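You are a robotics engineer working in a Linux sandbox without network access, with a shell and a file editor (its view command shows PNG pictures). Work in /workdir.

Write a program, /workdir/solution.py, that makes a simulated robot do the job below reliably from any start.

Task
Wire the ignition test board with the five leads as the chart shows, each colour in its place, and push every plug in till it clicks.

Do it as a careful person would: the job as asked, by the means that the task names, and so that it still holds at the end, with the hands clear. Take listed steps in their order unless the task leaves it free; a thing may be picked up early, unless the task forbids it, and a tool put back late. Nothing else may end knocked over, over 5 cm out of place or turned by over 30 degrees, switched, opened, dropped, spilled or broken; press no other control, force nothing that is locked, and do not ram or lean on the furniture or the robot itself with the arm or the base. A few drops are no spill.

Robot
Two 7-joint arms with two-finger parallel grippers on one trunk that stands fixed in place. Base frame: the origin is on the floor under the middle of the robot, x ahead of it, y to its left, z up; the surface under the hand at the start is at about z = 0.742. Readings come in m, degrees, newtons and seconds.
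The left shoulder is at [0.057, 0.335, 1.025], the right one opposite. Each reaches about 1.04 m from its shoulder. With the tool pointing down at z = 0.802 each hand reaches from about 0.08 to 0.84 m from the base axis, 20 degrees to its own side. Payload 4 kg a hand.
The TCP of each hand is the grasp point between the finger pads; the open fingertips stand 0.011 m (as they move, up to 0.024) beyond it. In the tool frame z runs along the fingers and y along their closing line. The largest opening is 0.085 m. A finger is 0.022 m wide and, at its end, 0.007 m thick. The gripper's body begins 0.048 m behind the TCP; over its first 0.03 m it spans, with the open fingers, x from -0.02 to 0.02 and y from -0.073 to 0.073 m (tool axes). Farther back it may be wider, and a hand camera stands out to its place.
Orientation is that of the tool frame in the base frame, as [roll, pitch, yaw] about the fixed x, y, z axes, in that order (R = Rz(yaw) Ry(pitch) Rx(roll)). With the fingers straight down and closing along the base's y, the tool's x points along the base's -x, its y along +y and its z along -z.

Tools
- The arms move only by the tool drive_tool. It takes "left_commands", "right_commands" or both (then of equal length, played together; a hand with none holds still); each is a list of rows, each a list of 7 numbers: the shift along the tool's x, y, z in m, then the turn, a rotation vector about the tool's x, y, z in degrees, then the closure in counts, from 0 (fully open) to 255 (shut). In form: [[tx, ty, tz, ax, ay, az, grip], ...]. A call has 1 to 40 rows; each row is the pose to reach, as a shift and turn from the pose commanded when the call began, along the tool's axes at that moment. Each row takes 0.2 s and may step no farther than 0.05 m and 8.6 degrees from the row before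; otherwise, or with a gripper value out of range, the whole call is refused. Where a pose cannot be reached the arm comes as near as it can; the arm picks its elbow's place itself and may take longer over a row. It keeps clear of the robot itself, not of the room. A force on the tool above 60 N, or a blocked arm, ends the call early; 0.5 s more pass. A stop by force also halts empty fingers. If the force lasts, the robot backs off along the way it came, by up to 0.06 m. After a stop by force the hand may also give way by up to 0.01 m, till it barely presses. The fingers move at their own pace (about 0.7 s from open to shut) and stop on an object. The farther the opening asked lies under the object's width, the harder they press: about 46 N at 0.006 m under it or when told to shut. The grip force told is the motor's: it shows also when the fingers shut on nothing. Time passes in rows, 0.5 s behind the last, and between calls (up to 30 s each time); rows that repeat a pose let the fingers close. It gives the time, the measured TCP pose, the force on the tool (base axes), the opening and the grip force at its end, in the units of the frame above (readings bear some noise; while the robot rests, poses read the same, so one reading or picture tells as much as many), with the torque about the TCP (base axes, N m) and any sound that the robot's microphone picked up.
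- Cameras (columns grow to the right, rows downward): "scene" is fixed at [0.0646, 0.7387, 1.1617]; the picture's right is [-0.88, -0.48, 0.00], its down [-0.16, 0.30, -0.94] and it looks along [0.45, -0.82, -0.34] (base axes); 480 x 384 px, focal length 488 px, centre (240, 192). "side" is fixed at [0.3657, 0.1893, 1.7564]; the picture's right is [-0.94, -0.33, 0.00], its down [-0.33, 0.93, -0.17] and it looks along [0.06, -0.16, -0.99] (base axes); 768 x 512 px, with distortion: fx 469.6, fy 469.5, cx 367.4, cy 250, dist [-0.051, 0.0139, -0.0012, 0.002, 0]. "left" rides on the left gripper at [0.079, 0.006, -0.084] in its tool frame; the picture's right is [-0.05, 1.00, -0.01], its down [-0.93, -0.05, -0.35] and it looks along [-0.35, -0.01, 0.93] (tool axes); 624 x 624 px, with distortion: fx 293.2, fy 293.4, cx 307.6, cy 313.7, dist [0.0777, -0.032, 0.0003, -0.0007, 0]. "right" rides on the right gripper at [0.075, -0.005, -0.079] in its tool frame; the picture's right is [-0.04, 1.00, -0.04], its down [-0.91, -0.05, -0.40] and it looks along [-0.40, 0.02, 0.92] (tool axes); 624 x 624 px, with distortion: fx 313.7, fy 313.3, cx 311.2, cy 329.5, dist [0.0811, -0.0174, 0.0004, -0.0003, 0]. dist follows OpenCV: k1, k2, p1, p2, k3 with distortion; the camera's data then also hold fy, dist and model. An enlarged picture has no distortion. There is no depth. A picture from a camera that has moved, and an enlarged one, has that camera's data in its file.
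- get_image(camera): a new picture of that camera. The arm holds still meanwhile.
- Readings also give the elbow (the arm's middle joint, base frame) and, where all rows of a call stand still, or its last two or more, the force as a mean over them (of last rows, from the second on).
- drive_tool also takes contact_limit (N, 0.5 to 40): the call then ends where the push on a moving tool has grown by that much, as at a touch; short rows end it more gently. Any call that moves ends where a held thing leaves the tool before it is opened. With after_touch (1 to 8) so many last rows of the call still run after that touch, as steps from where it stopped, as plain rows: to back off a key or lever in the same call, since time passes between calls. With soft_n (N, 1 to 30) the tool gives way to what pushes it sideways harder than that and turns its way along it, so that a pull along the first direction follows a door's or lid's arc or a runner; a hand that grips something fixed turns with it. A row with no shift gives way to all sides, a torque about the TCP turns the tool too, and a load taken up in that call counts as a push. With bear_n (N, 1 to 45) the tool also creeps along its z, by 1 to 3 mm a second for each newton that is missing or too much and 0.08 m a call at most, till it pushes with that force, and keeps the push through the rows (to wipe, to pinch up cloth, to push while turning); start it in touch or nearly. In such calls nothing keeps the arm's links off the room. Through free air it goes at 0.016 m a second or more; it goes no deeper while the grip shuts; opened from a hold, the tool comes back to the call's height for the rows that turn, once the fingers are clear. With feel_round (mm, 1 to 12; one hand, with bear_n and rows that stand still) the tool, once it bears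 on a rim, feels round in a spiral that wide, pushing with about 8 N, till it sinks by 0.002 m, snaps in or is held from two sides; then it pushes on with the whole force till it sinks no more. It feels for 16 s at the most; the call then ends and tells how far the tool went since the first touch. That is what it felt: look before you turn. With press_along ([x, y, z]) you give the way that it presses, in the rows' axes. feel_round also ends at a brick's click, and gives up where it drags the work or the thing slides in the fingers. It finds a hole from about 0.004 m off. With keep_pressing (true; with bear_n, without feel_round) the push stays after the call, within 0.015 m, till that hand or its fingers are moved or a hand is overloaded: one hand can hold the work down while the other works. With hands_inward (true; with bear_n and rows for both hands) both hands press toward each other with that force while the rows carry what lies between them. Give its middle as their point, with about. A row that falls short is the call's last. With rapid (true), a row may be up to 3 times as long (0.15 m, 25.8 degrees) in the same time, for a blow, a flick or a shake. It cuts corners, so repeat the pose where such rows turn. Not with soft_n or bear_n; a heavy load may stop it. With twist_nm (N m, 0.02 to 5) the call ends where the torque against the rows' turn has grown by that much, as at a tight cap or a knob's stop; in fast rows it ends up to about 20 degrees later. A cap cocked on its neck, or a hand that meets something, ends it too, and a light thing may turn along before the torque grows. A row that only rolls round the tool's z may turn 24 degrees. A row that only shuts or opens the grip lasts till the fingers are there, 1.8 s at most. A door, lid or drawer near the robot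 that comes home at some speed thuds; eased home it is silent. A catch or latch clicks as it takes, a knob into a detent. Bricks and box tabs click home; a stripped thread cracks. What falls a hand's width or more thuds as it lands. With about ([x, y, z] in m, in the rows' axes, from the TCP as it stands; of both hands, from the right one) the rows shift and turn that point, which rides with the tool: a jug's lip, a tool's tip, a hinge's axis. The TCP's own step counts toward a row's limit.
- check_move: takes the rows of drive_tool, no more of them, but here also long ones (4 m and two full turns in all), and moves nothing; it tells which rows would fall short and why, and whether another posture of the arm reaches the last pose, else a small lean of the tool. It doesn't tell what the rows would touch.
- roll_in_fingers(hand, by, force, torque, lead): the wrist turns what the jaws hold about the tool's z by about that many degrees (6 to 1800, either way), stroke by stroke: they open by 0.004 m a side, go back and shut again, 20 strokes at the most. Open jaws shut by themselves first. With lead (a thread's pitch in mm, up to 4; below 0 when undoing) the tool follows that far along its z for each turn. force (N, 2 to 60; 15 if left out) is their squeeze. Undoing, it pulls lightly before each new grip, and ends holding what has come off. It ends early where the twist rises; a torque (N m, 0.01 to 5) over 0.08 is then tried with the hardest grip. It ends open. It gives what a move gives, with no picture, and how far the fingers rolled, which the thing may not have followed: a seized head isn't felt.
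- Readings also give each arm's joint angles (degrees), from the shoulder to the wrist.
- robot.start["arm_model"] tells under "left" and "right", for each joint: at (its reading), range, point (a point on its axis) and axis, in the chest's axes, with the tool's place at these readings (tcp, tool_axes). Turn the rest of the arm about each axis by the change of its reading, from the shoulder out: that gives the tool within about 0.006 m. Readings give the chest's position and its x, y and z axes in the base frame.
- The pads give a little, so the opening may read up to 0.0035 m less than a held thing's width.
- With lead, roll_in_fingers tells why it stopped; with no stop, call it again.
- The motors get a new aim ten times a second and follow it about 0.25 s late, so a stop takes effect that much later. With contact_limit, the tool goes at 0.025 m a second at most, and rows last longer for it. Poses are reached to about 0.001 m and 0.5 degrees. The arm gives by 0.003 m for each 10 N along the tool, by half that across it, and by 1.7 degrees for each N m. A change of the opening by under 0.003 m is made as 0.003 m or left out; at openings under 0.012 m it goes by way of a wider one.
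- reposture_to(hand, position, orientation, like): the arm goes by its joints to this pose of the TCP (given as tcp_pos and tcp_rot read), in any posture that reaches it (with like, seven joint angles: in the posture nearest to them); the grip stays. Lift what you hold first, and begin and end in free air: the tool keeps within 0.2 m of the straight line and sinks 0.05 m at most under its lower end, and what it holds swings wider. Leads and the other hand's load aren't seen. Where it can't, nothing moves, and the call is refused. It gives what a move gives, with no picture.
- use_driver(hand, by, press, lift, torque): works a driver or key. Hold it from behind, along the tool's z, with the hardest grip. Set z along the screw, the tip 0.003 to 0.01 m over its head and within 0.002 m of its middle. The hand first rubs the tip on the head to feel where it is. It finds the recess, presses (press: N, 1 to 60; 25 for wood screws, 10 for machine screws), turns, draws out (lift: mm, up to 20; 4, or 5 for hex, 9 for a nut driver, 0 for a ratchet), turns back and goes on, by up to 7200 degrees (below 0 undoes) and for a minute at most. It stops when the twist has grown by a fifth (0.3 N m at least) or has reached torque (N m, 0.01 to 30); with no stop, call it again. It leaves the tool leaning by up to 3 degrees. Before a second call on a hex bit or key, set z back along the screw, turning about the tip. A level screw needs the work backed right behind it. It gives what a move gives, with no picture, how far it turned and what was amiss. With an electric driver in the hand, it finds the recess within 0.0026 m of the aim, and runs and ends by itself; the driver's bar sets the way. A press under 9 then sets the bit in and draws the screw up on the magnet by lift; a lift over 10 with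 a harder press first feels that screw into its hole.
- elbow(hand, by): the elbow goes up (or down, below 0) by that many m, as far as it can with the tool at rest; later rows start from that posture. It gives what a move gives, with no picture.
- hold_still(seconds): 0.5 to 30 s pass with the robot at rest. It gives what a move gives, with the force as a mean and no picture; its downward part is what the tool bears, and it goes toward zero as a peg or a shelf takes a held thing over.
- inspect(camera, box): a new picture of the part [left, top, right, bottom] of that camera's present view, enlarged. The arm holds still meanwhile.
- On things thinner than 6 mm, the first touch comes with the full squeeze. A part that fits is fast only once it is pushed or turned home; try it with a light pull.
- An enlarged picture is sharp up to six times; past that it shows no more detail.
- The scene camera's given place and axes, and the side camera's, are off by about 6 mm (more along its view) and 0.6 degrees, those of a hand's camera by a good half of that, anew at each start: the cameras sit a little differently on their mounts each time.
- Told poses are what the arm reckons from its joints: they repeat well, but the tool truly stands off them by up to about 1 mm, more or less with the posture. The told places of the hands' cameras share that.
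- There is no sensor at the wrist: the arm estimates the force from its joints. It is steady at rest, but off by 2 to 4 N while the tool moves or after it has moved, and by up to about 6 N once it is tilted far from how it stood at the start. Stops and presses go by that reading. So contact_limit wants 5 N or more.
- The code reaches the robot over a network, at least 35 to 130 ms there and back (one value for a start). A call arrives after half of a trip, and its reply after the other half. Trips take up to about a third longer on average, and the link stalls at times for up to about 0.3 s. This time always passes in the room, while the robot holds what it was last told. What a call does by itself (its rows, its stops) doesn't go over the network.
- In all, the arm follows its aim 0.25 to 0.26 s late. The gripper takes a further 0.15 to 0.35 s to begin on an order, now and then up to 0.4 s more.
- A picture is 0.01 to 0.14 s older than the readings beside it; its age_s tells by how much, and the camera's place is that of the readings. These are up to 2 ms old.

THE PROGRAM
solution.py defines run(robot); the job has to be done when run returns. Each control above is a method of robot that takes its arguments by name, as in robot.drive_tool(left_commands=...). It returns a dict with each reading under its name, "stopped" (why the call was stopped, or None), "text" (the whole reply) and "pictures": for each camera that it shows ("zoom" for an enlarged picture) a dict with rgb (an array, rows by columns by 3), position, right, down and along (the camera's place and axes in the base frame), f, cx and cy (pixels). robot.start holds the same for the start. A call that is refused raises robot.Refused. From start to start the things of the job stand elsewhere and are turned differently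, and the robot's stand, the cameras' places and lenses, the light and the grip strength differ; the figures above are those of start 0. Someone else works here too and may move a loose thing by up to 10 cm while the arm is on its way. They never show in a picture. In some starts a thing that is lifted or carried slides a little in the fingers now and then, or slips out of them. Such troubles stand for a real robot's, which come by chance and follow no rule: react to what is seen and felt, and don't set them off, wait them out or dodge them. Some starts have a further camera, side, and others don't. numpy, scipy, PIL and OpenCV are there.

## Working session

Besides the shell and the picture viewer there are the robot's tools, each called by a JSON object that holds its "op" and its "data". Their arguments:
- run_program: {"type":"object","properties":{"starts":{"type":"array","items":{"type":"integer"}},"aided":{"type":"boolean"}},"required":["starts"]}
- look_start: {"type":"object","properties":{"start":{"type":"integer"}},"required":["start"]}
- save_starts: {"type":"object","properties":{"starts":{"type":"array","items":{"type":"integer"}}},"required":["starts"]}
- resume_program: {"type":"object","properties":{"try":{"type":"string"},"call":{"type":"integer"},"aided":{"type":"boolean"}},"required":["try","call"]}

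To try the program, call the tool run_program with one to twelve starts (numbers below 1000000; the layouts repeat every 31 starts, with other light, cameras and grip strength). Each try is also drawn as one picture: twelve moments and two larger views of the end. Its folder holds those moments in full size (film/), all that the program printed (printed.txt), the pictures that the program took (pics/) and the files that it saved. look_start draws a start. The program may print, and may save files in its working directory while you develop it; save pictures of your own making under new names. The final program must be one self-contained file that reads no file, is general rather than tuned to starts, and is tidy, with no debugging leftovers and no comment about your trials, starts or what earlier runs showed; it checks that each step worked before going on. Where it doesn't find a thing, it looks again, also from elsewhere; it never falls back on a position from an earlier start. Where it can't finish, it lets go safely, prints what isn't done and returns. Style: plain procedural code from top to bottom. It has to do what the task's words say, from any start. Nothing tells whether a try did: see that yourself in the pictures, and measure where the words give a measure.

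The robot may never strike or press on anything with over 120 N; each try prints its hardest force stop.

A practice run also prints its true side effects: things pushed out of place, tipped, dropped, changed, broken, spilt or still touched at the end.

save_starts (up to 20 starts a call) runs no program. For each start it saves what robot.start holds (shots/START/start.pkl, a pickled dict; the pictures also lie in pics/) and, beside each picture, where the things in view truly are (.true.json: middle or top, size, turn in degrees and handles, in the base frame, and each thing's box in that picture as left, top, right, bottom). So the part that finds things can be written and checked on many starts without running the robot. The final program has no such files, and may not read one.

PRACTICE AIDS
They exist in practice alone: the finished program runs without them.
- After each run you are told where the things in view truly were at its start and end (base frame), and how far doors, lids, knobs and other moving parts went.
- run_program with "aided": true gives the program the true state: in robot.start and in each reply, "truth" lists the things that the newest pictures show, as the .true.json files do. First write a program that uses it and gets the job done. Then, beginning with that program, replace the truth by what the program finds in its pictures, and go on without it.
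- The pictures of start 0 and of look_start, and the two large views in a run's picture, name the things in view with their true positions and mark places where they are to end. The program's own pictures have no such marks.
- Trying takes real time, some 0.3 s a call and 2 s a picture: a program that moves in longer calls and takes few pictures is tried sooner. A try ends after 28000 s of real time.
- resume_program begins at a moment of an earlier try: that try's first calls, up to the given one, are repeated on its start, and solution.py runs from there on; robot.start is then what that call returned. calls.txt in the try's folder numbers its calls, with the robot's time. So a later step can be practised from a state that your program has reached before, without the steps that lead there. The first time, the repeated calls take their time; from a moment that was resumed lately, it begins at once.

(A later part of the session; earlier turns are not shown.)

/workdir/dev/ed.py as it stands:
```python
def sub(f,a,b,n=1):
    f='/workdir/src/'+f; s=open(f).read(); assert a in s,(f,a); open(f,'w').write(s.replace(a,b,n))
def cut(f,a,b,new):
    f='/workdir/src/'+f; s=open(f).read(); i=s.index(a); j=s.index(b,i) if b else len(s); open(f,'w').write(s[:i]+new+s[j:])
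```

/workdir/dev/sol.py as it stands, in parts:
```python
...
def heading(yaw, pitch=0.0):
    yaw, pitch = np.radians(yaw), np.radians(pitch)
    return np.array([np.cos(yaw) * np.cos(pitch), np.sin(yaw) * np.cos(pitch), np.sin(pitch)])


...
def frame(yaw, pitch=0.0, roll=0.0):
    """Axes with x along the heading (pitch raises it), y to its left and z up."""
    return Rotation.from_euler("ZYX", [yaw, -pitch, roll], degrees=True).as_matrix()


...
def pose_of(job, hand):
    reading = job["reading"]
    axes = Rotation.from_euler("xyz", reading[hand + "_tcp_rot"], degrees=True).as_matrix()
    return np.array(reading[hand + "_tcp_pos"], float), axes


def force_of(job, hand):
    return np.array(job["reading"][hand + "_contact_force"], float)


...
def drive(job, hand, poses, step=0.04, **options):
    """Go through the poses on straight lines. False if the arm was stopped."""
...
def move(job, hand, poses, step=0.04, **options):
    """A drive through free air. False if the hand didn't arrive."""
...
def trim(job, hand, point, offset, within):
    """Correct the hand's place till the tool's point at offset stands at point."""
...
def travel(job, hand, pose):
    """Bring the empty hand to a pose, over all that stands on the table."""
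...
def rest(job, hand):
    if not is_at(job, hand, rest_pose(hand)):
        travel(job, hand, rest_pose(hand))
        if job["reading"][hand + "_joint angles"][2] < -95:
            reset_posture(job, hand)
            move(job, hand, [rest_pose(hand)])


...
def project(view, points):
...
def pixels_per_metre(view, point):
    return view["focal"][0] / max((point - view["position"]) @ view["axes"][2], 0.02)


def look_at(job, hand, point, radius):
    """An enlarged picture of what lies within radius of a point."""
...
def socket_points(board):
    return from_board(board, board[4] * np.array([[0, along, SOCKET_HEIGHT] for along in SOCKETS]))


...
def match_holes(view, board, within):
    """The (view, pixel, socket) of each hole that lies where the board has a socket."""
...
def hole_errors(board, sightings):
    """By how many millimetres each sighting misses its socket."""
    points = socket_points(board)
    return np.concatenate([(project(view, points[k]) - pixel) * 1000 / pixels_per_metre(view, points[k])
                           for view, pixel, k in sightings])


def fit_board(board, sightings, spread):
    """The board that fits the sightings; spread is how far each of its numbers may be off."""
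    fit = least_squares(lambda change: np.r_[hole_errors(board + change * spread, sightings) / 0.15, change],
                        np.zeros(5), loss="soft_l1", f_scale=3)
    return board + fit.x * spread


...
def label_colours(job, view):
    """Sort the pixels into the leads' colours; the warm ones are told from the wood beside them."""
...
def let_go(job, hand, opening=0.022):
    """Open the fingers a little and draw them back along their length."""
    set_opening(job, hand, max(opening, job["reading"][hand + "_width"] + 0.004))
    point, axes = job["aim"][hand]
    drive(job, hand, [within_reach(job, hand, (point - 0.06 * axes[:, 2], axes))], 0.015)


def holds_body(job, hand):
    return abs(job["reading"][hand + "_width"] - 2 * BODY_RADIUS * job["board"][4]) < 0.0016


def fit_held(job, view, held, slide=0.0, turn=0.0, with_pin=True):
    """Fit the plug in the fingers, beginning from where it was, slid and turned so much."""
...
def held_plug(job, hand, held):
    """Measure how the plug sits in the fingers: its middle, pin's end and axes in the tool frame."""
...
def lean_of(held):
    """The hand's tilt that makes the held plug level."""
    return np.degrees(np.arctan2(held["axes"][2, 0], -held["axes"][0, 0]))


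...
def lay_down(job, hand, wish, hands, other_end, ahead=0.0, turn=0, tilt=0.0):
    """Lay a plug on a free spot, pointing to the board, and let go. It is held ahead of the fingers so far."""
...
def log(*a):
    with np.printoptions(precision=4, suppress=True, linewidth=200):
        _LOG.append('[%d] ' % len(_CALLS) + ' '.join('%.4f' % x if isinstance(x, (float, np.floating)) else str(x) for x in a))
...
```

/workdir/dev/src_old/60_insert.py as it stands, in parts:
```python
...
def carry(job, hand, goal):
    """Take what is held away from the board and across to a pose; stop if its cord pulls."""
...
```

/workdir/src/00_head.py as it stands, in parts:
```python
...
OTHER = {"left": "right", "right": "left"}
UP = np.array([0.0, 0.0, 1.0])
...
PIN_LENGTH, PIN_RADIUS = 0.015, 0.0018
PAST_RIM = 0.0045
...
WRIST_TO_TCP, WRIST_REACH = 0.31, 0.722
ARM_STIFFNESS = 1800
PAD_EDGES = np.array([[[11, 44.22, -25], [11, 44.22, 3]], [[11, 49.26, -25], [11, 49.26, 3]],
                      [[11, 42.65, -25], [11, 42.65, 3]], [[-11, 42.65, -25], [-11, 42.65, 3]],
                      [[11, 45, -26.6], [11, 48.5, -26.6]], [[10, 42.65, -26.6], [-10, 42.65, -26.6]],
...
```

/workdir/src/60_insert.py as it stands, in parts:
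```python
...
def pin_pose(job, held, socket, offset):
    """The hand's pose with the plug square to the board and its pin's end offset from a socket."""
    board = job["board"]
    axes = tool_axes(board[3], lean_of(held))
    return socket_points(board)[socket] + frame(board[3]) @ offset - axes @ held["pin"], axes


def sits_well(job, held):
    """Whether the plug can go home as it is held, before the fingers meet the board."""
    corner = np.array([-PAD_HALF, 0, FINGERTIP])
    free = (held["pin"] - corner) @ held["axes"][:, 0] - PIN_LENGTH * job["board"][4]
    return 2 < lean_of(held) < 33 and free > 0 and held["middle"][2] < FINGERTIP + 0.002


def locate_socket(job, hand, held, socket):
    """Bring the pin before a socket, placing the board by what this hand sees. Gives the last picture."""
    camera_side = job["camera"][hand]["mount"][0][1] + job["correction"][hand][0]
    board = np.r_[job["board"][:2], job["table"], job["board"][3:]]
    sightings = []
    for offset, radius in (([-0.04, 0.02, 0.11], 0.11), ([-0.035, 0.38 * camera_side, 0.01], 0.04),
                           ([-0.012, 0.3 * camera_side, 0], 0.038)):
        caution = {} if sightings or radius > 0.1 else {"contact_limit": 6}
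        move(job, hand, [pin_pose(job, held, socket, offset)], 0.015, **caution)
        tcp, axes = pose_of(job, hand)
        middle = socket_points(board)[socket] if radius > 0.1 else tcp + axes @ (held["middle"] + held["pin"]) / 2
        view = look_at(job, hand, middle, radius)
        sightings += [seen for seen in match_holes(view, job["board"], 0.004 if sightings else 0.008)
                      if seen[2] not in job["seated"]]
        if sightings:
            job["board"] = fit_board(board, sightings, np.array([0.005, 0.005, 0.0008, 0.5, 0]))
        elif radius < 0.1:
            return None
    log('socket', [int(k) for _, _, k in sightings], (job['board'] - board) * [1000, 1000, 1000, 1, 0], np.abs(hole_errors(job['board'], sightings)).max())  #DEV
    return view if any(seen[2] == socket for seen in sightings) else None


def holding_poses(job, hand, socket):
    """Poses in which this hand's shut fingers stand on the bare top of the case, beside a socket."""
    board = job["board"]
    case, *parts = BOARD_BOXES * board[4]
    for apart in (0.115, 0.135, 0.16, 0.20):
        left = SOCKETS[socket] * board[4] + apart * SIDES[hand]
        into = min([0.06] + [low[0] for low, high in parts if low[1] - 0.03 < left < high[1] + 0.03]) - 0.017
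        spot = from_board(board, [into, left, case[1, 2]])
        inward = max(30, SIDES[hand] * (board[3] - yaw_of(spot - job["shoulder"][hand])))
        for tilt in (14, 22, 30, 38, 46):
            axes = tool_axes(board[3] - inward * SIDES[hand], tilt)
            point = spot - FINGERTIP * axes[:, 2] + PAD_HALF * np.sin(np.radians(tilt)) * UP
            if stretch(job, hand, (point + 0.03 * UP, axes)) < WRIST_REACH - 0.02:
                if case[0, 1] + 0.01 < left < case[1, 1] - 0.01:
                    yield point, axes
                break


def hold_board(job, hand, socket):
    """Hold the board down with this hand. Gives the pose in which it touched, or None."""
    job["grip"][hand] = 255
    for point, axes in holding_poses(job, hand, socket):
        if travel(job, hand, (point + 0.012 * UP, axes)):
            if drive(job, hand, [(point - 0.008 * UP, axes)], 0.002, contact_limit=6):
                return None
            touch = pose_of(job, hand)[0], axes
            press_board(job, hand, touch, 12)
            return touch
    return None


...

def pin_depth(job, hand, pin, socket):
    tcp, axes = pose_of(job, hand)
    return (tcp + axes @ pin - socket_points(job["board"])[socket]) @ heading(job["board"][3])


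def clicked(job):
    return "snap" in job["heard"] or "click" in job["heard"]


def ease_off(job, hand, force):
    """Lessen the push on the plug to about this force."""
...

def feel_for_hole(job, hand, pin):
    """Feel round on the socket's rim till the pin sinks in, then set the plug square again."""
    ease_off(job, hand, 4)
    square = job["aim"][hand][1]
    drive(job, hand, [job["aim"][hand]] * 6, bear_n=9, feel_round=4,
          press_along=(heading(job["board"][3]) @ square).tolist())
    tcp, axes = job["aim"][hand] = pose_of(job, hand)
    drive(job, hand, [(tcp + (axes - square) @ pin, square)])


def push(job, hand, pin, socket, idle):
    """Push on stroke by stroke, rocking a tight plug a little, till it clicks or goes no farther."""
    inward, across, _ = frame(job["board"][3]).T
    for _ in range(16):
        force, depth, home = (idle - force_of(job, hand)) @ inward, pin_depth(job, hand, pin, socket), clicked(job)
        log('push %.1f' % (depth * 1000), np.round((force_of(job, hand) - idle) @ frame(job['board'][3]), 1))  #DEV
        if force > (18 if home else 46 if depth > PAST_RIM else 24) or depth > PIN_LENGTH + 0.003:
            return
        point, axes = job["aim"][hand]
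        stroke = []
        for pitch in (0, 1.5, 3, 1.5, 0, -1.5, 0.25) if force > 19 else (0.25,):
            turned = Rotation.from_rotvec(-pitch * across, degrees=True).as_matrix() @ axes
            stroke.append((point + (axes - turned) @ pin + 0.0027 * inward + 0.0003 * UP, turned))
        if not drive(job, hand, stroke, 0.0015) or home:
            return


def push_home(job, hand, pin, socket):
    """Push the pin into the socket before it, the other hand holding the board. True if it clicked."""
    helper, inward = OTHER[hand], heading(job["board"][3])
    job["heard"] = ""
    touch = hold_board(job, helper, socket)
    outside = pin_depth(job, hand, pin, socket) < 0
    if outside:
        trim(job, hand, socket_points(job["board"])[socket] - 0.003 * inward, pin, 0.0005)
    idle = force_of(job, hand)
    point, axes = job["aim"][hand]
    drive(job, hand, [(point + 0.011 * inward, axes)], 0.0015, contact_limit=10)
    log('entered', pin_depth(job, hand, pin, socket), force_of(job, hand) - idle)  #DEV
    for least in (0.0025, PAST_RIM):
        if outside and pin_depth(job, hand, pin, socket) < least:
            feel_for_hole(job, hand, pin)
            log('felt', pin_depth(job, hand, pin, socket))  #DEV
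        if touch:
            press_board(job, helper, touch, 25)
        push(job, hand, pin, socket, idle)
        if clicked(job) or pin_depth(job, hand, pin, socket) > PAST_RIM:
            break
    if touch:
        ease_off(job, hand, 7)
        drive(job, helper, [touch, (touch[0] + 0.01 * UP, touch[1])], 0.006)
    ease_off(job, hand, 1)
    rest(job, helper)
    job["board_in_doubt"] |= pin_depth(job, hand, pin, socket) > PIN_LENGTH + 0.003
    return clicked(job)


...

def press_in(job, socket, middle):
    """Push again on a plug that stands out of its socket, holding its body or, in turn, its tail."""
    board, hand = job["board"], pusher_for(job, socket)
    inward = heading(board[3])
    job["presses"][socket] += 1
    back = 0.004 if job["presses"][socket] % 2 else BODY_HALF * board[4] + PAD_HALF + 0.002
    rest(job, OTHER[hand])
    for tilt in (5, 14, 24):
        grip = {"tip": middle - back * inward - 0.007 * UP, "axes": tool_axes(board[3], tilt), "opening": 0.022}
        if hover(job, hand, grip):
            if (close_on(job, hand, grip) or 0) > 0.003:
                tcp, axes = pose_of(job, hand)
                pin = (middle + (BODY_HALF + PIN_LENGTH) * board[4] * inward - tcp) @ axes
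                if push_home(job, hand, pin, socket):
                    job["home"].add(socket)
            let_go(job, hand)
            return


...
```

```bash
cd /workdir && cat src/20_camera.py src/40_leads.py
```

```text
# ---------------------------------------------------------------- pictures

def place_camera(view, correction):
    """Set the view's pose from the told one and the correction of the camera's mount."""
    position, axes = view["told"]
    view["position"] = position + correction[:3] @ axes
    view["axes"] = Rotation.from_rotvec(correction[3:6]).as_matrix() @ axes


def look(job, hand, box=None):
    """A picture of a hand's camera, or an enlarged part of it."""
    if box is None:
        picture = job["robot"].get_image(camera=hand)["pictures"][hand]
    else:
        picture = job["robot"].inspect(camera=hand, box=[int(v) for v in box])["pictures"]["zoom"]
    return as_view(job, hand, picture)


def as_view(job, hand, picture):
    left, _, right = np.linalg.svd(np.array([picture["right"], picture["down"], picture["along"]]))
    view = {"hand": hand, "rgb": np.asarray(picture["rgb"]),
            "told": (np.array(picture["position"], float), left @ right),
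            "focal": np.array([picture["f"], picture.get("fy", picture["f"])]),
            "centre": np.array([picture["cx"], picture["cy"]]) - 0.5,
            "dist": np.array(picture.get("dist", np.zeros(5)), float)}
    place_camera(view, job["correction"][hand])
    view["tool"] = pose_of(job, hand)
    view["opening"] = job["reading"][hand + "_width"]
    return view


def project(view, points):
    local = (np.asarray(points) - view["position"]) @ view["axes"].T
    depth = np.maximum(local[..., 2], 1e-4)
    x, y = local[..., 0] / depth, local[..., 1] / depth
    k1, k2, p1, p2 = view["dist"][:4]
    r2 = np.minimum(x * x + y * y, 2.5)
    grow = 1 + k1 * r2 + k2 * r2 * r2
    bent = np.stack([x * grow + 2 * p1 * x * y + p2 * (r2 + 2 * x * x),
                     y * grow + 2 * p2 * x * y + p1 * (r2 + 2 * y * y)], -1)
    return bent * view["focal"] + view["centre"]


def on_plane(view, pixels, point, normal):
    """Where the pixels' rays meet a plane."""
    flat = (np.reshape(pixels, (-1, 1, 2)) - view["centre"]) / view["focal"]
    if len(flat):
        flat = cv2.undistortPoints(flat, np.eye(3), view["dist"])
    rays = np.c_[flat.reshape(-1, 2), np.ones(len(flat))] @ view["axes"]
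    return view["position"] + rays * ((point - view["position"]) @ normal / (rays @ normal))[:, None]


def pixels_per_metre(view, point):
    return view["focal"][0] / max((point - view["position"]) @ view["axes"][2], 0.02)


def look_at(job, hand, point, radius):
    """An enlarged picture of what lies within radius of a point."""
    view = dict(job["camera"][hand])
    tcp, axes = pose_of(job, hand)
    view["told"] = tcp + axes @ view["mount"][0], view["mount"][1] @ axes.T
    place_camera(view, job["correction"][hand])
    size = min(view["rgb"].shape[:2])
    half = int(np.clip(radius * pixels_per_metre(view, point), size / 12, size / 2))
    middle = np.clip(project(view, point), half, size - half).astype(int)
    return look(job, hand, [*(middle - half), *(middle + half)])


def pick_pixels(image, pixels, outside):
    """The image's values at the nearest pixels."""
    x, y = np.moveaxis(np.rint(np.clip(pixels, -5, 5000)).astype(int), -1, 0)
    inside = (x >= 0) & (y >= 0) & (x < image.shape[1]) & (y < image.shape[0])
    return np.where(inside, image[y * inside, x * inside], outside)


def disc(size):
    return cv2.getStructuringElement(cv2.MORPH_ELLIPSE, (int(size) | 1,) * 2)


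def nearest_colour(hue):
    return np.argmin([np.abs(wrap(hue - middle)) for middle in HUES.values()], axis=0)


def sample(image, pixels):
    return cv2.remap(image, pixels.astype(np.float32), None, cv2.INTER_CUBIC, borderMode=cv2.BORDER_REPLICATE)


def pad_edges(view, side):
    """Points along the edges of an open finger's pad, and the way across each in the picture."""
    tcp, axes = view["tool"]
    points = tcp + np.linspace(PAD_EDGES[:, 0], PAD_EDGES[:, 1], 12, axis=1) * [1, side, 1] @ axes.T
    along = np.gradient(project(view, points), axis=1)
    return points, along[..., ::-1] * [1, -1] / np.linalg.norm(along, axis=-1, keepdims=True)


def calibrate(job, hand):
    """Find how the camera truly sits on the hand, by the pads of the open fingers."""
    tcp, axes = pose_of(job, hand)
    job["correction"][hand] = np.zeros(6)
    views = {side: look_at(job, hand, tcp + axes @ [0.004, side * 0.046, -0.008], 0.032) for side in (-1, 1)}
    shifts = np.mgrid[-11:11.1:0.4, -11:11.1:0.4, -15:15.1:1.0].reshape(3, -1).T / 1000
    scores = np.zeros(len(shifts))
    for side, view in views.items():
        view["smooth"] = cv2.GaussianBlur(view["rgb"].astype(np.float32), (0, 0), 1.0) + 8
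        down, right = np.gradient(np.log(view["smooth"]), axis=(0, 1))
        for points, across in zip(*pad_edges(view, side)):
            edge = np.tanh(np.abs(right * across[0, 0] + down * across[0, 1]).max(2) / 0.04)
            edge = cv2.GaussianBlur(edge, (0, 0), 2.5)
            for point in points[1::3]:
                scores += pick_pixels(edge, project(view, point - shifts @ view["axes"]), 0.1)
    spread = np.repeat([0.004, 0.007], 3)
    correction = np.r_[shifts[scores.argmax()], 0, 0, 0]
    for span in (7, 6, 4, 3):
        found = []
        steps = np.arange(-span - 1, span + 1.01, 0.1)
        for side, view in views.items():
            place_camera(view, correction)
            points, across = (part.reshape(-1, part.shape[-1]) for part in pad_edges(view, side))
            pixels = project(view, points)
            profile = sample(view["smooth"], pixels[:, None] + steps[:, None] * across[:, None])
            change = np.linalg.norm(profile[:, 20:] - profile[:, :-20], axis=-1) / profile.mean((1, 2))[:, None]
            offset = steps[10:-10][change.argmax(1)]
            good = (change.max(1) > 0.06) & (np.abs(offset) < span - 0.05)
            found.append((view, points[good], (pixels + offset[:, None] * across)[good], across[good]))

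        def errors(values):
            misses = []
            for view, points, pixels, across in found:
                place_camera(view, values * spread)
                misses.append(((project(view, points) - pixels) * across).sum(1) * 5 / span)
            return np.concatenate([values, *misses])

        fit = least_squares(errors, correction / spread, loss="cauchy")
        correction = fit.x * spread
    job["correction"][hand] = correction
    log('calibrated', hand, correction * 1000, (np.abs(fit.fun[6:]) < 1).sum())  #DEV
    return (np.abs(fit.fun[6:]) < 1).sum() > 110


# ---------------------------------------------------------------- seeing the leads
# A plug is {"colour": index, "pose": [x, y, z, yaw, pitch, roll]}: its body's middle and the
# way its pin points. In a view's labels, values under 0 are no lead:

TABLE, ELSE, UNSEEN = -1, -2, -3


def tint(rgb):
    red, green, blue = np.moveaxis(np.log(rgb + 8), -1, 0)
    return np.stack([red - green, blue - (red + green) / 2], -1)


def label_colours(job, view):
    """Sort the pixels into the leads' colours; the warm ones are told from the wood beside them."""
    board = job["board"]
    rgb = view["smooth"] = cv2.GaussianBlur(view["rgb"].astype(np.float32), (0, 0), 0.8)
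    hue, saturation, value = np.moveaxis(cv2.cvtColor(rgb, cv2.COLOR_RGB2HSV), -1, 0)
    view["hue"], view["chroma"] = hue, saturation * value
    tcp, axes = view["tool"]
    reach = np.interp(view["opening"], [0.03, 0.085], [FINGERTIP, 0.012]) + 0.002
    tips = [[PAD_HALF, side * (view["opening"] / 2 + PAD_THICK), reach] for side in (-1, 1)]
    view["finger_row"] = project(view, tcp + tips @ axes.T)[:, 1].min()

    rows, columns = np.mgrid[4:rgb.shape[0]:8, 4:rgb.shape[1]:8].reshape(2, -1)
    spots = to_board(board, on_plane(view, np.c_[columns, rows], board[:3], UP))
    wood = ((rows < view["finger_row"]) & (np.abs(spots[:, 0] + 0.17) < 0.16) & (np.abs(spots[:, 1]) < 0.42)
            & (np.abs(wrap(hue[rows, columns] - 45)) < 55) & (saturation[rows, columns] > 0.1))
    if wood.sum() > 150:
        job["wood"] = np.median(rgb[rows[wood], columns[wood]], axis=0)
    wood = job["wood"]
    unlike = np.linalg.norm(tint(rgb) - tint(wood), axis=-1)
    warm = (unlike > 0.3) & (saturation > max(1.08 - wood.min() / wood.max(), 0.45))
    bright = value / wood.max()
    angle = wrap(hue)
    masks = [warm & (angle > -25) & (angle < 14.5) & (bright > 0.45),
             warm & (angle >= 14.5) & (angle < 36) & (bright > 1.05),
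             warm & (angle >= 36) & (angle < 72) & (bright > 1.05),
             (hue > 97) & (hue < 165) & (saturation > 0.33) & (unlike > 0.3) & (bright > 0.35),
             (hue > 200) & (hue < 250) & (saturation > 0.45) & (bright > 0.45)]
    labels = np.where((unlike < 0.25) & (bright > 0.4), TABLE, ELSE).astype(np.int8)
    cord = 2 * CORD_RADIUS * view["focal"][0] / (1.3 * (view["position"][2] - board[2]))
    for colour, mask in enumerate(masks):
        labels[cv2.morphologyEx(mask.astype(np.uint8), cv2.MORPH_OPEN, disc(min(cord / 3, 5))) > 0] = colour
    view["labels"] = labels
    return view


def labels_at(view, points):
    pixels = project(view, points)
    return np.where(pixels[..., 1] < view["finger_row"], pick_pixels(view["labels"], pixels, UNSEEN), UNSEEN)


def table_grid(board, low, high, cell):
    """Points on the table between two corners of the board's frame."""
    x, y = np.mgrid[low[0]:high[0]:cell, low[1]:high[1]:cell]
    return from_board(board, np.stack([x, y, 0 * x], -1))


def plug_stencil():
    """Points (mm) on and around a plug seen from above, and what its colour there counts."""
    groups = [(range(-11, 12, 2), (-4, 0, 4), 1.0), ((-15, -18, -21), (-2.3, 2.3), 0.25),
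              ((-25, -28, -31), (0,), 0.15), (range(-12, 13, 4), (-10, 10), -0.35),
              ((17, 20, 23, 26), (-3, 0, 3), -0.4), ((-19, -23, -27), (-7, 7), -0.25)]
    return np.array([[x, y, weight / len(xs) / len(ys)] for xs, ys, weight in groups for x in xs for y in ys])


def spot_plugs(job, views, colours, low, high):
    """Likely plugs in a part of the table, the likeliest first."""
    board, stencil = job["board"], plug_stencil()
    grid = table_grid(board, low, high, 0.001)
    yaws = np.arange(0, 360, 7.5)
    offsets = np.array([stencil[:, :2] @ frame(yaw)[:2, :2].T * board[4] for yaw in yaws])
    offsets = np.rint(offsets).astype(int)
    found = []
    for height in (0.006, 0.011, 0.017, 0.023, 0.030, 0.038):
        seen = np.array([labels_at(view, grid + height * board[4] * UP) for view in views])
        covered = ((seen >= 0) | (seen == UNSEEN)).all(0) & (seen >= 0).any(0)
        looks = np.maximum((seen != UNSEEN).sum(0), 1)
        for colour in colours:
            share = np.pad(covered * (0.3 + 0.7 * np.sqrt((seen == colour).sum(0) / looks)), 40)
            thick = cv2.blur(share, (9, 9))
            cells = 2 * np.argwhere(thick[::2, ::2] > 0.66)[:1500]
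            if not len(cells):
                continue
            where = cells[:, None, None] + offsets
            scores = share[where[..., 0], where[..., 1]] @ stencil[:, 2]
            for cell, score in zip(cells - 40, scores):
                point = grid[tuple(cell)] + height * board[4] * UP
                found.append({"colour": colour, "score": score.max() - 2 * height,
                              "pose": np.r_[point, wrap(yaws[score.argmax()] + board[3]), 0, 0]})
    plugs = []
    for plug in sorted(found, key=lambda plug: -plug["score"]):
        if plug["score"] > 0.6 and not any(overlap(plug, other) for other in plugs):
            plugs.append(plug)
    return plugs


def in_plug(pose, points):
    return (points - pose[:3]) @ frame(*pose[3:])


def from_plug(pose, local):
    return pose[:3] + np.asarray(local) @ frame(*pose[3:]).T


def overlap(plug, other):
    along, across, _ = np.abs((plug["pose"][:3] - other["pose"][:3]) @ frame(other["pose"][3]))
    return plug["colour"] == other["colour"] and along < 0.027 and across < 0.009


def plug_parts(size):
    """Body, tail and pin, each as the corners of a convex shape."""
    def ring(x, radius):
        return [[x, *(radius * heading(a)[:2])] for a in range(0, 360, 20)]

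    octant = np.array([heading(a, b) for a in (0, 30, 60, 90) for b in (0, 30, 60)] + [UP])
    core = np.array([BODY_HALF, BODY_RADIUS, BODY_RADIUS]) - BODY_ROUND
    body = np.vstack([(core + BODY_ROUND * octant) * [a, b, c]
                      for a in (-1, 1) for b in (-1, 1) for c in (-1, 1)])
    tail = ring(-BODY_HALF, TAIL_RADII[0]) + ring(-BODY_HALF - TAIL_LENGTH, TAIL_RADII[1])
    end = BODY_HALF + PIN_LENGTH
    pin = ring(BODY_HALF, PIN_RADIUS) + ring(end - 0.002, PIN_RADIUS) + ring(end, PIN_RADIUS / 2)
    return [size * np.array(part) for part in (body, tail, pin)]


def outline(view, pose, parts):
    """Points of the plug's outline in a view: (in the plug's frame, outward way, on the pin)."""
    hulls = []
    for part in parts:
        pixels = project(view, from_plug(pose, part)).astype(np.float32)
        order = cv2.convexHull(pixels, returnPoints=False)[:, 0]
        hulls.append((pixels[np.r_[order, order[0]]], part[np.r_[order, order[0]]]))
    millimetre = pixels_per_metre(view, pose[:3]) / 1000
    found = []
    for number, (pixels, points) in enumerate(hulls):
        sides = np.diff(pixels, axis=0)
        run = np.r_[0, np.cumsum(np.linalg.norm(sides, axis=1) + 1e-6)]
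        for at in np.arange(0, run[-1], millimetre * (0.5 if number == 2 else 1)):
            k = np.searchsorted(run, at, "right") - 1
            share = (at - run[k]) / (run[k + 1] - run[k])
            pixel = (pixels[k] + share * sides[k]).tolist()
            if all(cv2.pointPolygonTest(hull[0], pixel, True) < -0.7 * millimetre
                   for other, hull in enumerate(hulls) if other != number):
                outward = np.array([sides[k, 1], -sides[k, 0]]) / (run[k + 1] - run[k])
                found.append([*(points[k] + share * (points[k + 1] - points[k])), *outward, number == 2])
    found = np.reshape(found, (-1, 6))
    return found[:, :3], found[:, 3:5], found[:, 5] > 0


def colour_strength(view, colour):
    """How strongly each pixel shows a lead's colour."""
    if ("strength", colour) not in view:
        own = view["labels"] == colour
        middle = HUES[COLOURS[colour]]
        middle += np.median(wrap(view["hue"][own] - middle)) if own.any() else 0
        wide = 18 if colour < 3 else 55
        gate = np.clip(2 - 2 * np.abs(wrap(view["hue"] - middle)) / wide, 0, 1)
        level = np.median(view["chroma"][own]) if own.any() else 100
        view["strength", colour] = (view["chroma"] * gate / level).astype(np.float32)
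    return view["strength", colour]


def behind_pads(view, points):
    """Which points a finger of the view's own hand hides or touches."""
    tcp, axes = view["tool"]
    eye, points = (view["position"] - tcp) @ axes, (points - tcp) @ axes
    way = points + np.linspace(0, 0.4, 25)[:, None, None] * (eye - points)
    return ((np.abs(way[..., 0]) < PAD_HALF + 0.001) & (way[..., 2] < FINGERTIP + 0.001)
            & (np.abs(way[..., 1]) > view["opening"] / 2 - 0.0015)).any(0)


def find_edges(view, plug, parts, within):
    """For points of the outline, the edge in the picture near each: (points, pixels, outward)."""
    points, outward, on_pin = outline(view, plug["pose"], parts)
    shown = ~behind_pads(view, from_plug(plug["pose"], points))
    points, outward, on_pin = points[shown], outward[shown], on_pin[shown]
    if not len(points):
        return points, outward, outward, 0
    pixels = project(view, from_plug(plug["pose"], points))
    span = max(within * pixels_per_metre(view, plug["pose"][:3]), 2.5)
    steps = np.arange(-span - 1.5, span + 1.6, 0.25)
    where = (pixels[:, None] + steps[:, None] * outward[:, None]).astype(np.float32)
    strength = cv2.remap(colour_strength(view, plug["colour"]), where, None, cv2.INTER_LINEAR,
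                         borderMode=cv2.BORDER_REPLICATE)
    rgb = cv2.remap(view["smooth"], where, None, cv2.INTER_LINEAR, borderMode=cv2.BORDER_REPLICATE)
    look_of = np.dstack([tint(rgb) * 2.5, np.log(rgb.mean(-1) + 8) * 0.5])
    fall = np.where(on_pin[:, None], np.linalg.norm(look_of[:, :-12] - look_of[:, 12:], axis=-1),
                    strength[:, :-12] - strength[:, 12:])
    steps = steps[6:-6]
    best = (fall * (1 - 0.5 * (steps / span) ** 2)).argmax(1)
    good = (fall[np.arange(len(best)), best] > 0.12) & (best > 0) & (best < len(steps) - 1)
    edges = pixels + steps[best][:, None] * outward
    return points[good], edges[good], outward[good], len(points)


def fit_plug(job, views, plug, doubts, searches=(0.004, 0.0025, 0.0012, 0.0007), with_pin=True):
    """Fit the plug's outline to the pictures. doubts(pose) weighs what is known beforehand.

    The result's "support" is the share of the outline that lies on an edge.
    """
    parts = plug_parts(job["board"][4])[:3 if with_pin else 2]
    plug = dict(plug, support=0.0)
    for within in searches:
        edges = [(view, *find_edges(view, plug, parts, within)) for view in views]

        def misses(pose):
            return np.concatenate([((project(view, from_plug(pose, points)) - pixels) * outward).sum(1)
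                                   / pixels_per_metre(view, pose[:3]) for view, points, pixels, outward, _ in edges])

        def errors(pose):
            miss = misses(pose) / (within / 4)
            return np.r_[np.sign(miss) * np.sqrt(np.log1p(miss ** 2)), doubts(pose)]

        if sum(len(edge[1]) for edge in edges) < 12:
            return dict(plug, support=0.0)
        plug["pose"] = least_squares(errors, plug["pose"], x_scale=[0.001] * 3 + [3, 3, 10], max_nfev=15).x
        plug["support"] = (np.abs(misses(plug["pose"])) < 0.0004).sum() / sum(edge[4] for edge in edges)
    return plug


def fit_lying_plug(job, views, plug):
    """Fit a plug on the table, trying both ways round."""
    def doubts(pose):
        return [(pose[2] - plug["pose"][2]) / 0.004, pose[4] / 6, pose[5] / 6]

    fits = [fit_plug(job, views, dict(plug, pose=plug["pose"] + [0, 0, 0, turn, 0, 0]), doubts)
            for turn in (0, 180)]
    best = max(fits, key=lambda fit: fit["support"])
    best["pose"][3] = wrap(best["pose"][3])
    return best


def lead_beads(job, views, low, high, cell):
    """The leads in a part of the table as balls: rows of x, y, z, radius, colour."""
    board = job["board"]
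    heights = np.r_[CORD_RADIUS * board[4]:0.062:1.5 * cell]
    grid = table_grid(board, low, high, cell)
    best = np.zeros((len(COLOURS), *grid.shape[:2], 3))
    for view in views:
        view["depth"] = sum(cv2.distanceTransform((view["labels"] == colour).astype(np.uint8), cv2.DIST_L2, 5)
                            for colour in range(len(COLOURS)))
    for height in heights:
        cells = np.argwhere(labels_at(views[0], grid + height * UP) != TABLE)
        points = grid[tuple(cells.T)] + height * UP
        seen = np.array([labels_at(view, points) for view in views])
        keep = ((seen >= 0) | (seen == UNSEEN)).all(0) & (seen >= 0).any(0)
        cells, points, seen = cells[keep], points[keep], seen[:, keep]
        room = np.array([pick_pixels(view["depth"], project(view, points), 0)
                         * ((points - view["position"]) @ view["axes"][2]) / view["focal"][0] for view in views])
        for colour in range(len(COLOURS)):
            count = (seen == colour).sum(0)
            radius = np.minimum(np.where(seen == colour, room, 1).min(0), height + 0.001)
            score = radius * (0.6 + 0.4 * count / len(views)) * (1 - 4 * height)
            better = (count >= (2 if height > 0.007 else 1)) & (score > best[(colour, *cells.T, 0)])
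            better &= count + (seen == UNSEEN).sum(0) >= 2
            best[(colour, *cells[better].T)] = np.c_[score, 0 * score + height, radius][better]
    beads = []
    for colour, layer in enumerate(best):
        score = layer[..., 0]
        ridge = (layer[..., 2] > 0.0009) & (score >= 0.8 * ndimage.maximum_filter(score, 3))
        beads.append(np.c_[grid[ridge] + layer[ridge, 1:2] * UP, layer[ridge, 2], np.full(ridge.sum(), colour)])
    return np.vstack(beads)


def trace_cord(beads, plug):
    """Follow a plug's cord from its body on: the points, and how far along each lies."""
    own = beads[beads[:, 4] == plug["colour"], :3]
    path = list(from_plug(plug["pose"], [[-0.015, 0, 0], [-0.019, 0, 0], [-0.023, 0, 0]]))
    while len(path) < 80 and len(own):
        ahead, aside, up = ((own - path[-1]) @ frame(yaw_of(path[-1] - path[-3]))).T
        cost = np.where((ahead > 0.0035) & (ahead < 0.026) & (np.abs(aside) < 0.0015 + 0.5 * ahead),
                        ahead + 2.5 * np.abs(aside) + 0.2 * np.abs(up), np.inf)
        if np.isinf(cost.min()):
            break
        near = own[np.linalg.norm(own[:, :2] - own[cost.argmin(), :2], axis=1) < 0.0025]
        path.append(np.r_[near[:, :2].mean(0), np.median(near[:, 2])])
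    path = np.array(path)
    path[:, 2] = ndimage.median_filter(path[:, 2], 5, mode="nearest")
    return path, 0.015 + np.r_[0, np.cumsum(np.linalg.norm(np.diff(path[:, :2], axis=0), axis=1))]


def overview(job, shift=(0, 0)):
    """Both cameras look down on the table before the board."""
    board = job["board"]
    for hand in sorted(SIDES, key=lambda hand: job["aim"][hand][0][2]):
        job["grip"][hand] = 0
        point = from_board(board, [shift[0] - 0.17, shift[1] + 0.025 + 0.17 * SIDES[hand], 0.29])
        travel(job, hand, within_reach(job, hand, (point, tool_axes(board[3], 6))))
    views = [label_colours(job, look(job, hand)) for hand in SIDES]
    low, high = (-0.42, -0.44), (0.0, 0.50)
    plugs, beads = spot_plugs(job, views, range(len(COLOURS)), low, high), lead_beads(job, views, low, high, 0.0015)
    for plug in plugs:
        plug["score"] += 4 * min(trace_cord(beads, plug)[1][-1], 0.1)
    job["scene"] = {"views": views, "plugs": plugs, "beads": beads}


def close_look(job, hand, point):
    """Three near pictures of a point; they also renew the scene's beads round it."""
    board, scene = job["board"], job["scene"]
    rest(job, OTHER[hand])
    job["grip"][hand] = 0
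    views = []
    for back, left, tilt in ((0.04, 0.11, 0), (0.04, -0.11, 0), (0.17, 0.0, 8)):
        axes = tool_axes(board[3], tilt)
        tcp = point + frame(board[3]) @ [-back, left * SIDES[hand], 0] - axes @ job["camera"][hand]["mount"][0]
        pose = within_reach(job, hand, (np.r_[max(tcp[0], 0.27), tcp[1], board[2] + 0.21], axes))
        if not (views and move(job, hand, [pose])):
            travel(job, hand, pose)
        views.append(label_colours(job, look_at(job, hand, point, 0.10)))
    spot = to_board(board, point)[:2]
    far = np.abs(to_board(board, scene["beads"][:, :3])[:, :2] - spot).max(1) > 0.075
    scene["beads"] = np.vstack([scene["beads"][far],
                                lead_beads(job, views, spot - 0.075, np.minimum(spot + 0.075, [0, 9]), 0.0008)])
    return views


def measure_plug(job, hand, plug):
    """The plug as it is seen from near, or None if it isn't there."""
    middle = plug["pose"][:3]
    views = close_look(job, hand, middle - 0.015 * heading(plug["pose"][3]))
    spot = to_board(job["board"], middle)[:2]
    near = [other for other in spot_plugs(job, views, [plug["colour"]], spot - 0.06, spot + 0.06)
            if np.linalg.norm(other["pose"][:2] - middle[:2]) < 0.03 and not is_seated(job, other)]
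    fits = [fit_lying_plug(job, views, other) for other in near[:3]]
    log('close', [(f['pose'], round(float(f['score']), 2), round(float(f['support']), 2)) for f in fits])  #DEV
    fits = [fit for fit in fits if fit["support"] > 0.35 and not is_seated(job, fit)]
    return max(fits, key=lambda fit: fit["support"] - 20 * np.linalg.norm(fit["pose"][:2] - middle[:2]), default=None)


def is_seated(job, plug):
    """Whether this is one of the plugs that have been pushed home."""
    into, left, up = to_board(job["board"], plug["pose"][:3])
    return any(colour == plug["colour"] and abs(left - SOCKETS[socket] * job["board"][4]) < 0.01
               and into + 0.5 * up > -0.018 for socket, colour in job["seated"].items())
```

```bash
cd /workdir && cat dev/ed.py && python3 - <<'E'
import sys; sys.path.insert(0,'dev')
from ed import *
f='src/60_insert.py'
cut(f,'def hold_board(job, hand, socket):','def pin_depth(','''def touch_board(job, hand, socket):
    """Set this hand's shut fingers on the board, beside a socket. True if they felt it."""
    job["grip"][hand] = 255
    for point, axes in holding_poses(job, hand, socket):
        if travel(job, hand, (point + 0.012 * UP, axes)):
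            return not drive(job, hand, [(point - 0.008 * UP, axes)], 0.002, contact_limit=6)
    return False


def hold_board(job, hand):
    """The hand that touches the board keeps pressing it down and toward the robot."""
    for rows in (6, 4, 2):
        way = -heading(job["board"][3], HOLD_SLOPE) @ job["aim"][hand][1]
        if drive(job, hand, [job["aim"][hand]] * rows, bear_n=45, keep_pressing=True, press_along=way.tolist()):
            break
    log('holding', force_of(job, hand) @ frame(job['board'][3]))  #DEV


def release_board(job, hand):
    """Take back the pressing, by as much as the arm has given way, and lift the fingers off."""
    point, axes = job["aim"][hand]
    point = point + min(np.linalg.norm(force_of(job, hand)) / 1000, 0.038) * heading(job["board"][3], HOLD_SLOPE)
    drive(job, hand, [(point, axes), (point + 0.028 * UP, axes)], 0.008)
    job["aim"][hand] = pose_of(job, hand)


''')
cut(f,'def feel_for_hole(','def push(','''def feel_for_hole(job, hand, pin, idle):
    """Feel round on the socket's rim till the pin sinks in, then set the plug square and free of strain."""
    ease_off(job, hand, 4)
    square = job["aim"][hand][1]
    drive(job, hand, [job["aim"][hand]] * 6, bear_n=9, feel_round=4,
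          press_along=(heading(job["board"][3]) @ square).tolist())
    tcp, axes = pose_of(job, hand)
    job["aim"][hand] = tcp + (idle - force_of(job, hand)) / ARM_STIFFNESS, axes
    drive(job, hand, [(tcp + (axes - square) @ pin, square)])


''')
cut(f,'def push_home(','def press_in(','''def push_home(job, hand, pin, socket, helped):
    """Push the pin into the socket before it; if helped, the other hand holds the board. True if it clicked."""
    helper, inward = OTHER[hand], heading(job["board"][3])
    job["heard"] = ""
    outside = pin_depth(job, hand, pin, socket) < 0
    if outside:
        trim(job, hand, socket_points(job["board"])[socket] - 0.003 * inward, pin, 0.0005)
    idle = force_of(job, hand)
    point, axes = job["aim"][hand]
    drive(job, hand, [(point + 0.011 * inward, axes)], 0.0015, contact_limit=10)
    log('entered', pin_depth(job, hand, pin, socket), force_of(job, hand) - idle)  #DEV
    if helped:
        hold_board(job, helper)
    for least in (0.0025, PAST_RIM):
        if outside and pin_depth(job, hand, pin, socket) < least:
            feel_for_hole(job, hand, pin, idle)
            log('felt', pin_depth(job, hand, pin, socket))  #DEV
        push(job, hand, pin, socket, idle)
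        if clicked(job) or pin_depth(job, hand, pin, socket) > PAST_RIM:
            break
    if helped:
        ease_off(job, hand, 7)
        release_board(job, helper)
    ease_off(job, hand, 1)
    rest(job, helper)
    job["board_in_doubt"] |= pin_depth(job, hand, pin, socket) > PIN_LENGTH + 0.003
    return clicked(job)


def sees_socket(job, view, socket):
    return any(seen[2] == socket for seen in match_holes(view, job["board"], 0.002))


def has_slid(job, hand, view, held):
    """Whether the plug sits otherwise in the fingers than it did."""
    seen = fit_held(job, label_colours(job, view), held, with_pin=False)
    tcp, axes = view["tool"]
    pins = tcp + [held["pin"], seen["pin"]] @ axes.T
    slid = np.linalg.norm(np.diff(project(view, pins), axis=0)) / pixels_per_metre(view, pins[0])
    log('slid', slid, seen['support'], lean_of(seen))  #DEV
    return slid > 0.0012 or not holds_body(job, hand)


def plug_in(job, hand, held, socket, other_end):
    """Take the held plug to a socket and push it in, or else lay it down. The hand ends empty."""
    standoff = [-0.085, 0, 0.035]
    arrived = carry(job, hand, pin_pose(job, held, socket, standoff), other_end)
    for _ in range(3):
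        seen = arrived and not job["board_in_doubt"] and held_plug(job, hand, held)
        if not seen or not sits_well(job, seen):
            break
        held = seen
        job["board_in_doubt"] = not locate_socket(job, hand, held, socket)
        if job["board_in_doubt"]:
            break
        helped = touch_board(job, OTHER[hand], socket)
        view = look_at_held(job, hand, held, 0.038)
        job["board_in_doubt"] = not sees_socket(job, view, socket)
        if not job["board_in_doubt"] and not has_slid(job, hand, view, held):
            move(job, hand, [pin_pose(job, held, socket, [-0.003, 0, 0])])
            home = push_home(job, hand, held["pin"], socket, helped)
            look_at(job, hand, socket_points(job["board"])[socket], 0.03)  #DEV
            point, axes = job["aim"][hand]
            way_out = [(point - 0.025 * heading(job["board"][3]), axes)]
            if (home or pin_depth(job, hand, held["pin"], socket) > PAST_RIM
                    or not drive(job, hand, way_out, 0.003, contact_limit=8)):
                let_go(job, hand)
                job["seated"][socket] = held["colour"]
                if home:
                    job["home"].add(socket)
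                return
        rest(job, OTHER[hand])
        arrived = move(job, hand, [pin_pose(job, held, socket, standoff)], 0.015)
    if job["reading"][hand + "_width"] > 0.001:
        lay_down(job, hand, pin_pose(job, held, socket, standoff)[0], [hand], other_end,
                 tilt=float(np.clip(lean_of(held), -10, 25)))
    else:
        let_go(job, hand)


''')
sub(f,'if push_home(job, hand, pin, socket):','if push_home(job, hand, pin, socket, touch_board(job, OTHER[hand], socket)):')
cut(f,'def locate_socket(','def holding_poses(','''def look_at_held(job, hand, held, radius):
    tcp, axes = pose_of(job, hand)
    return look_at(job, hand, tcp + axes @ (held["middle"] + held["pin"]) / 2, radius)


def locate_socket(job, hand, held, socket):
    """Bring the pin before a socket, placing the board by what this hand sees. False if it isn't there."""
    camera_side = job["camera"][hand]["mount"][0][1] + job["correction"][hand][0]
    board = np.r_[job["board"][:2], job["table"], job["board"][3:]]
    sightings = []
    for offset, radius in (([-0.04, 0.02, 0.11], 0.11), ([-0.035, 0.38 * camera_side, 0.01], 0.04),
                           ([-0.012, 0.3 * camera_side, 0], 0.038)):
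        caution = {} if sightings or radius > 0.1 else {"contact_limit": 6}
        if not move(job, hand, [pin_pose(job, held, socket, offset)], 0.015, **caution) and caution:
            return False
        if radius > 0.1:
            view = look_at(job, hand, socket_points(board)[socket], radius)
        else:
            view = look_at_held(job, hand, held, radius)
        sightings += [seen for seen in match_holes(view, job["board"], 0.004 if sightings else 0.008)
                      if seen[2] not in job["seated"]]
        if sightings:
            job["board"] = fit_board(board, sightings, np.array([0.005, 0.005, 0.0008, 0.5, 0]))
        if radius < 0.1 and not (sightings and (radius > 0.039 or sees_socket(job, view, socket))):
            return False
    log('socket', [int(k) for _, _, k in sightings], (job['board'] - board) * [1000, 1000, 1000, 1, 0], np.abs(hole_errors(job['board'], sightings)).max())  #DEV
    return True


''')
sub('src/00_head.py','ARM_STIFFNESS = 1800\n','ARM_STIFFNESS = 1800\nHOLD_SLOPE = 50\n')
E
cat dev/push.py; grep -h "socket \[" runs/021*/log.txt runs/009*/log.txt | sed 's/.*socket \(\[[^]]*\]\).*/\1/' | tr '\n' ' '
```

```text
def sub(f,a,b,n=1):
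    f='/workdir/src/'+f; s=open(f).read(); assert a in s,(f,a); open(f,'w').write(s.replace(a,b,n))
def cut(f,a,b,new):
    f='/workdir/src/'+f; s=open(f).read(); i=s.index(a); j=s.index(b,i) if b else len(s); open(f,'w').write(s[:i]+new+s[j:])
import sys,re
for d in sys.argv[1:]:
    out='';head=''
    for l in open(d+'/log.txt'):
        m=re.match(r'\[(\d+)\] push (\S+) \[\s*(\S+)\s+(\S+)\s+([-\d.]+)',l)
        if m: out+=' %s:%.0f'%(m[2],-float(m[3])); last=m
        elif 'heard' in l and out: out+=' *'
        elif out and 'stop' in l: out+=' STOP'
        elif out: print(last[1],head,'|',' '.join(out.split()[-6:]),'fz',last[5]); out='';head='  again'
        if 'TAKE' in l: head=l.split()[-2]+l.split()[-1][0]
        if '] holding' in l: head=head.split(' H')[0]+' H'+','.join('%.0f'%float(x) for x in re.findall(r'-?\d+\.?\d*',l)[1:10] )
[6, 7, 8, 9, 10, 8, 8] [6, 7, 8, 9, 10, 8, 8] [9, 10, 10, 10] [5, 6, 7, 9, 7, 7] [4, 5, 6, 6, 6] [3, 4, 5, 5, 5] [9, 9, 9] [0, 1, 0, 0] [1, 2, 3, 4, 2, 2] [1, 1, 1] [3, 4, 3, 3] [6, 7, 8, 9, 10, 8, 8] [9, 10, 10, 10] [1, 2, 3, 4, 2, 2] [0, 1, 0, 0] [3, 4, 5, 3, 3] [1, 1, 1] [4, 5, 6, 7, 5, 5] [7, 9, 9, 9] [7, 9, 9] [6, 7, 7, 7] [4, 6, 6, 6] [6, 7, 8, 9, 10, 8, 8] [9, 10, 10, 10] [1, 2, 3, 4, 2, 2] [0, 1, 0, 0] [3, 4, 5, 3, 3] [1, 1, 1] [5, 6, 9, 7, 7] [5, 6, 7, 9, 7, 7] [4, 6, 6] [4, 5, 5, 5] [9, 9, 9] [6, 7, 8, 9, 10, 8, 8] [9, 10, 10, 10] [1, 2, 3, 4, 2, 2] [1, 2, 3, 4, 2, 2] [6, 7, 8, 9, 10, 8, 8] [9, 10, 10, 10] [1, 2, 3, 4, 2, 2] [5, 6, 7, 8, 9, 7, 7] [4, 5, 6, 8, 6, 6] [3, 4, 5, 5, 5] [8, 9, 10, 9, 9] [2, 3, 4, 3, 3] [0, 1, 2, 1, 1] [0, 0, 0] [2, 4, 2, 2] Traceback (most recent call last):
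  File "<stdin>", line 4, in <module>
  File "/workdir/dev/ed.py", line 4, in cut
    f='/workdir/src/'+f; s=open(f).read(); i=s.index(a); j=s.index(b,i) if b else len(s); open(f,'w').write(s[:i]+new+s[j:])
                           ~~~~^^^
FileNotFoundError: [Errno 2] No such file or directory: '/workdir/src/src/60_insert.py'
```

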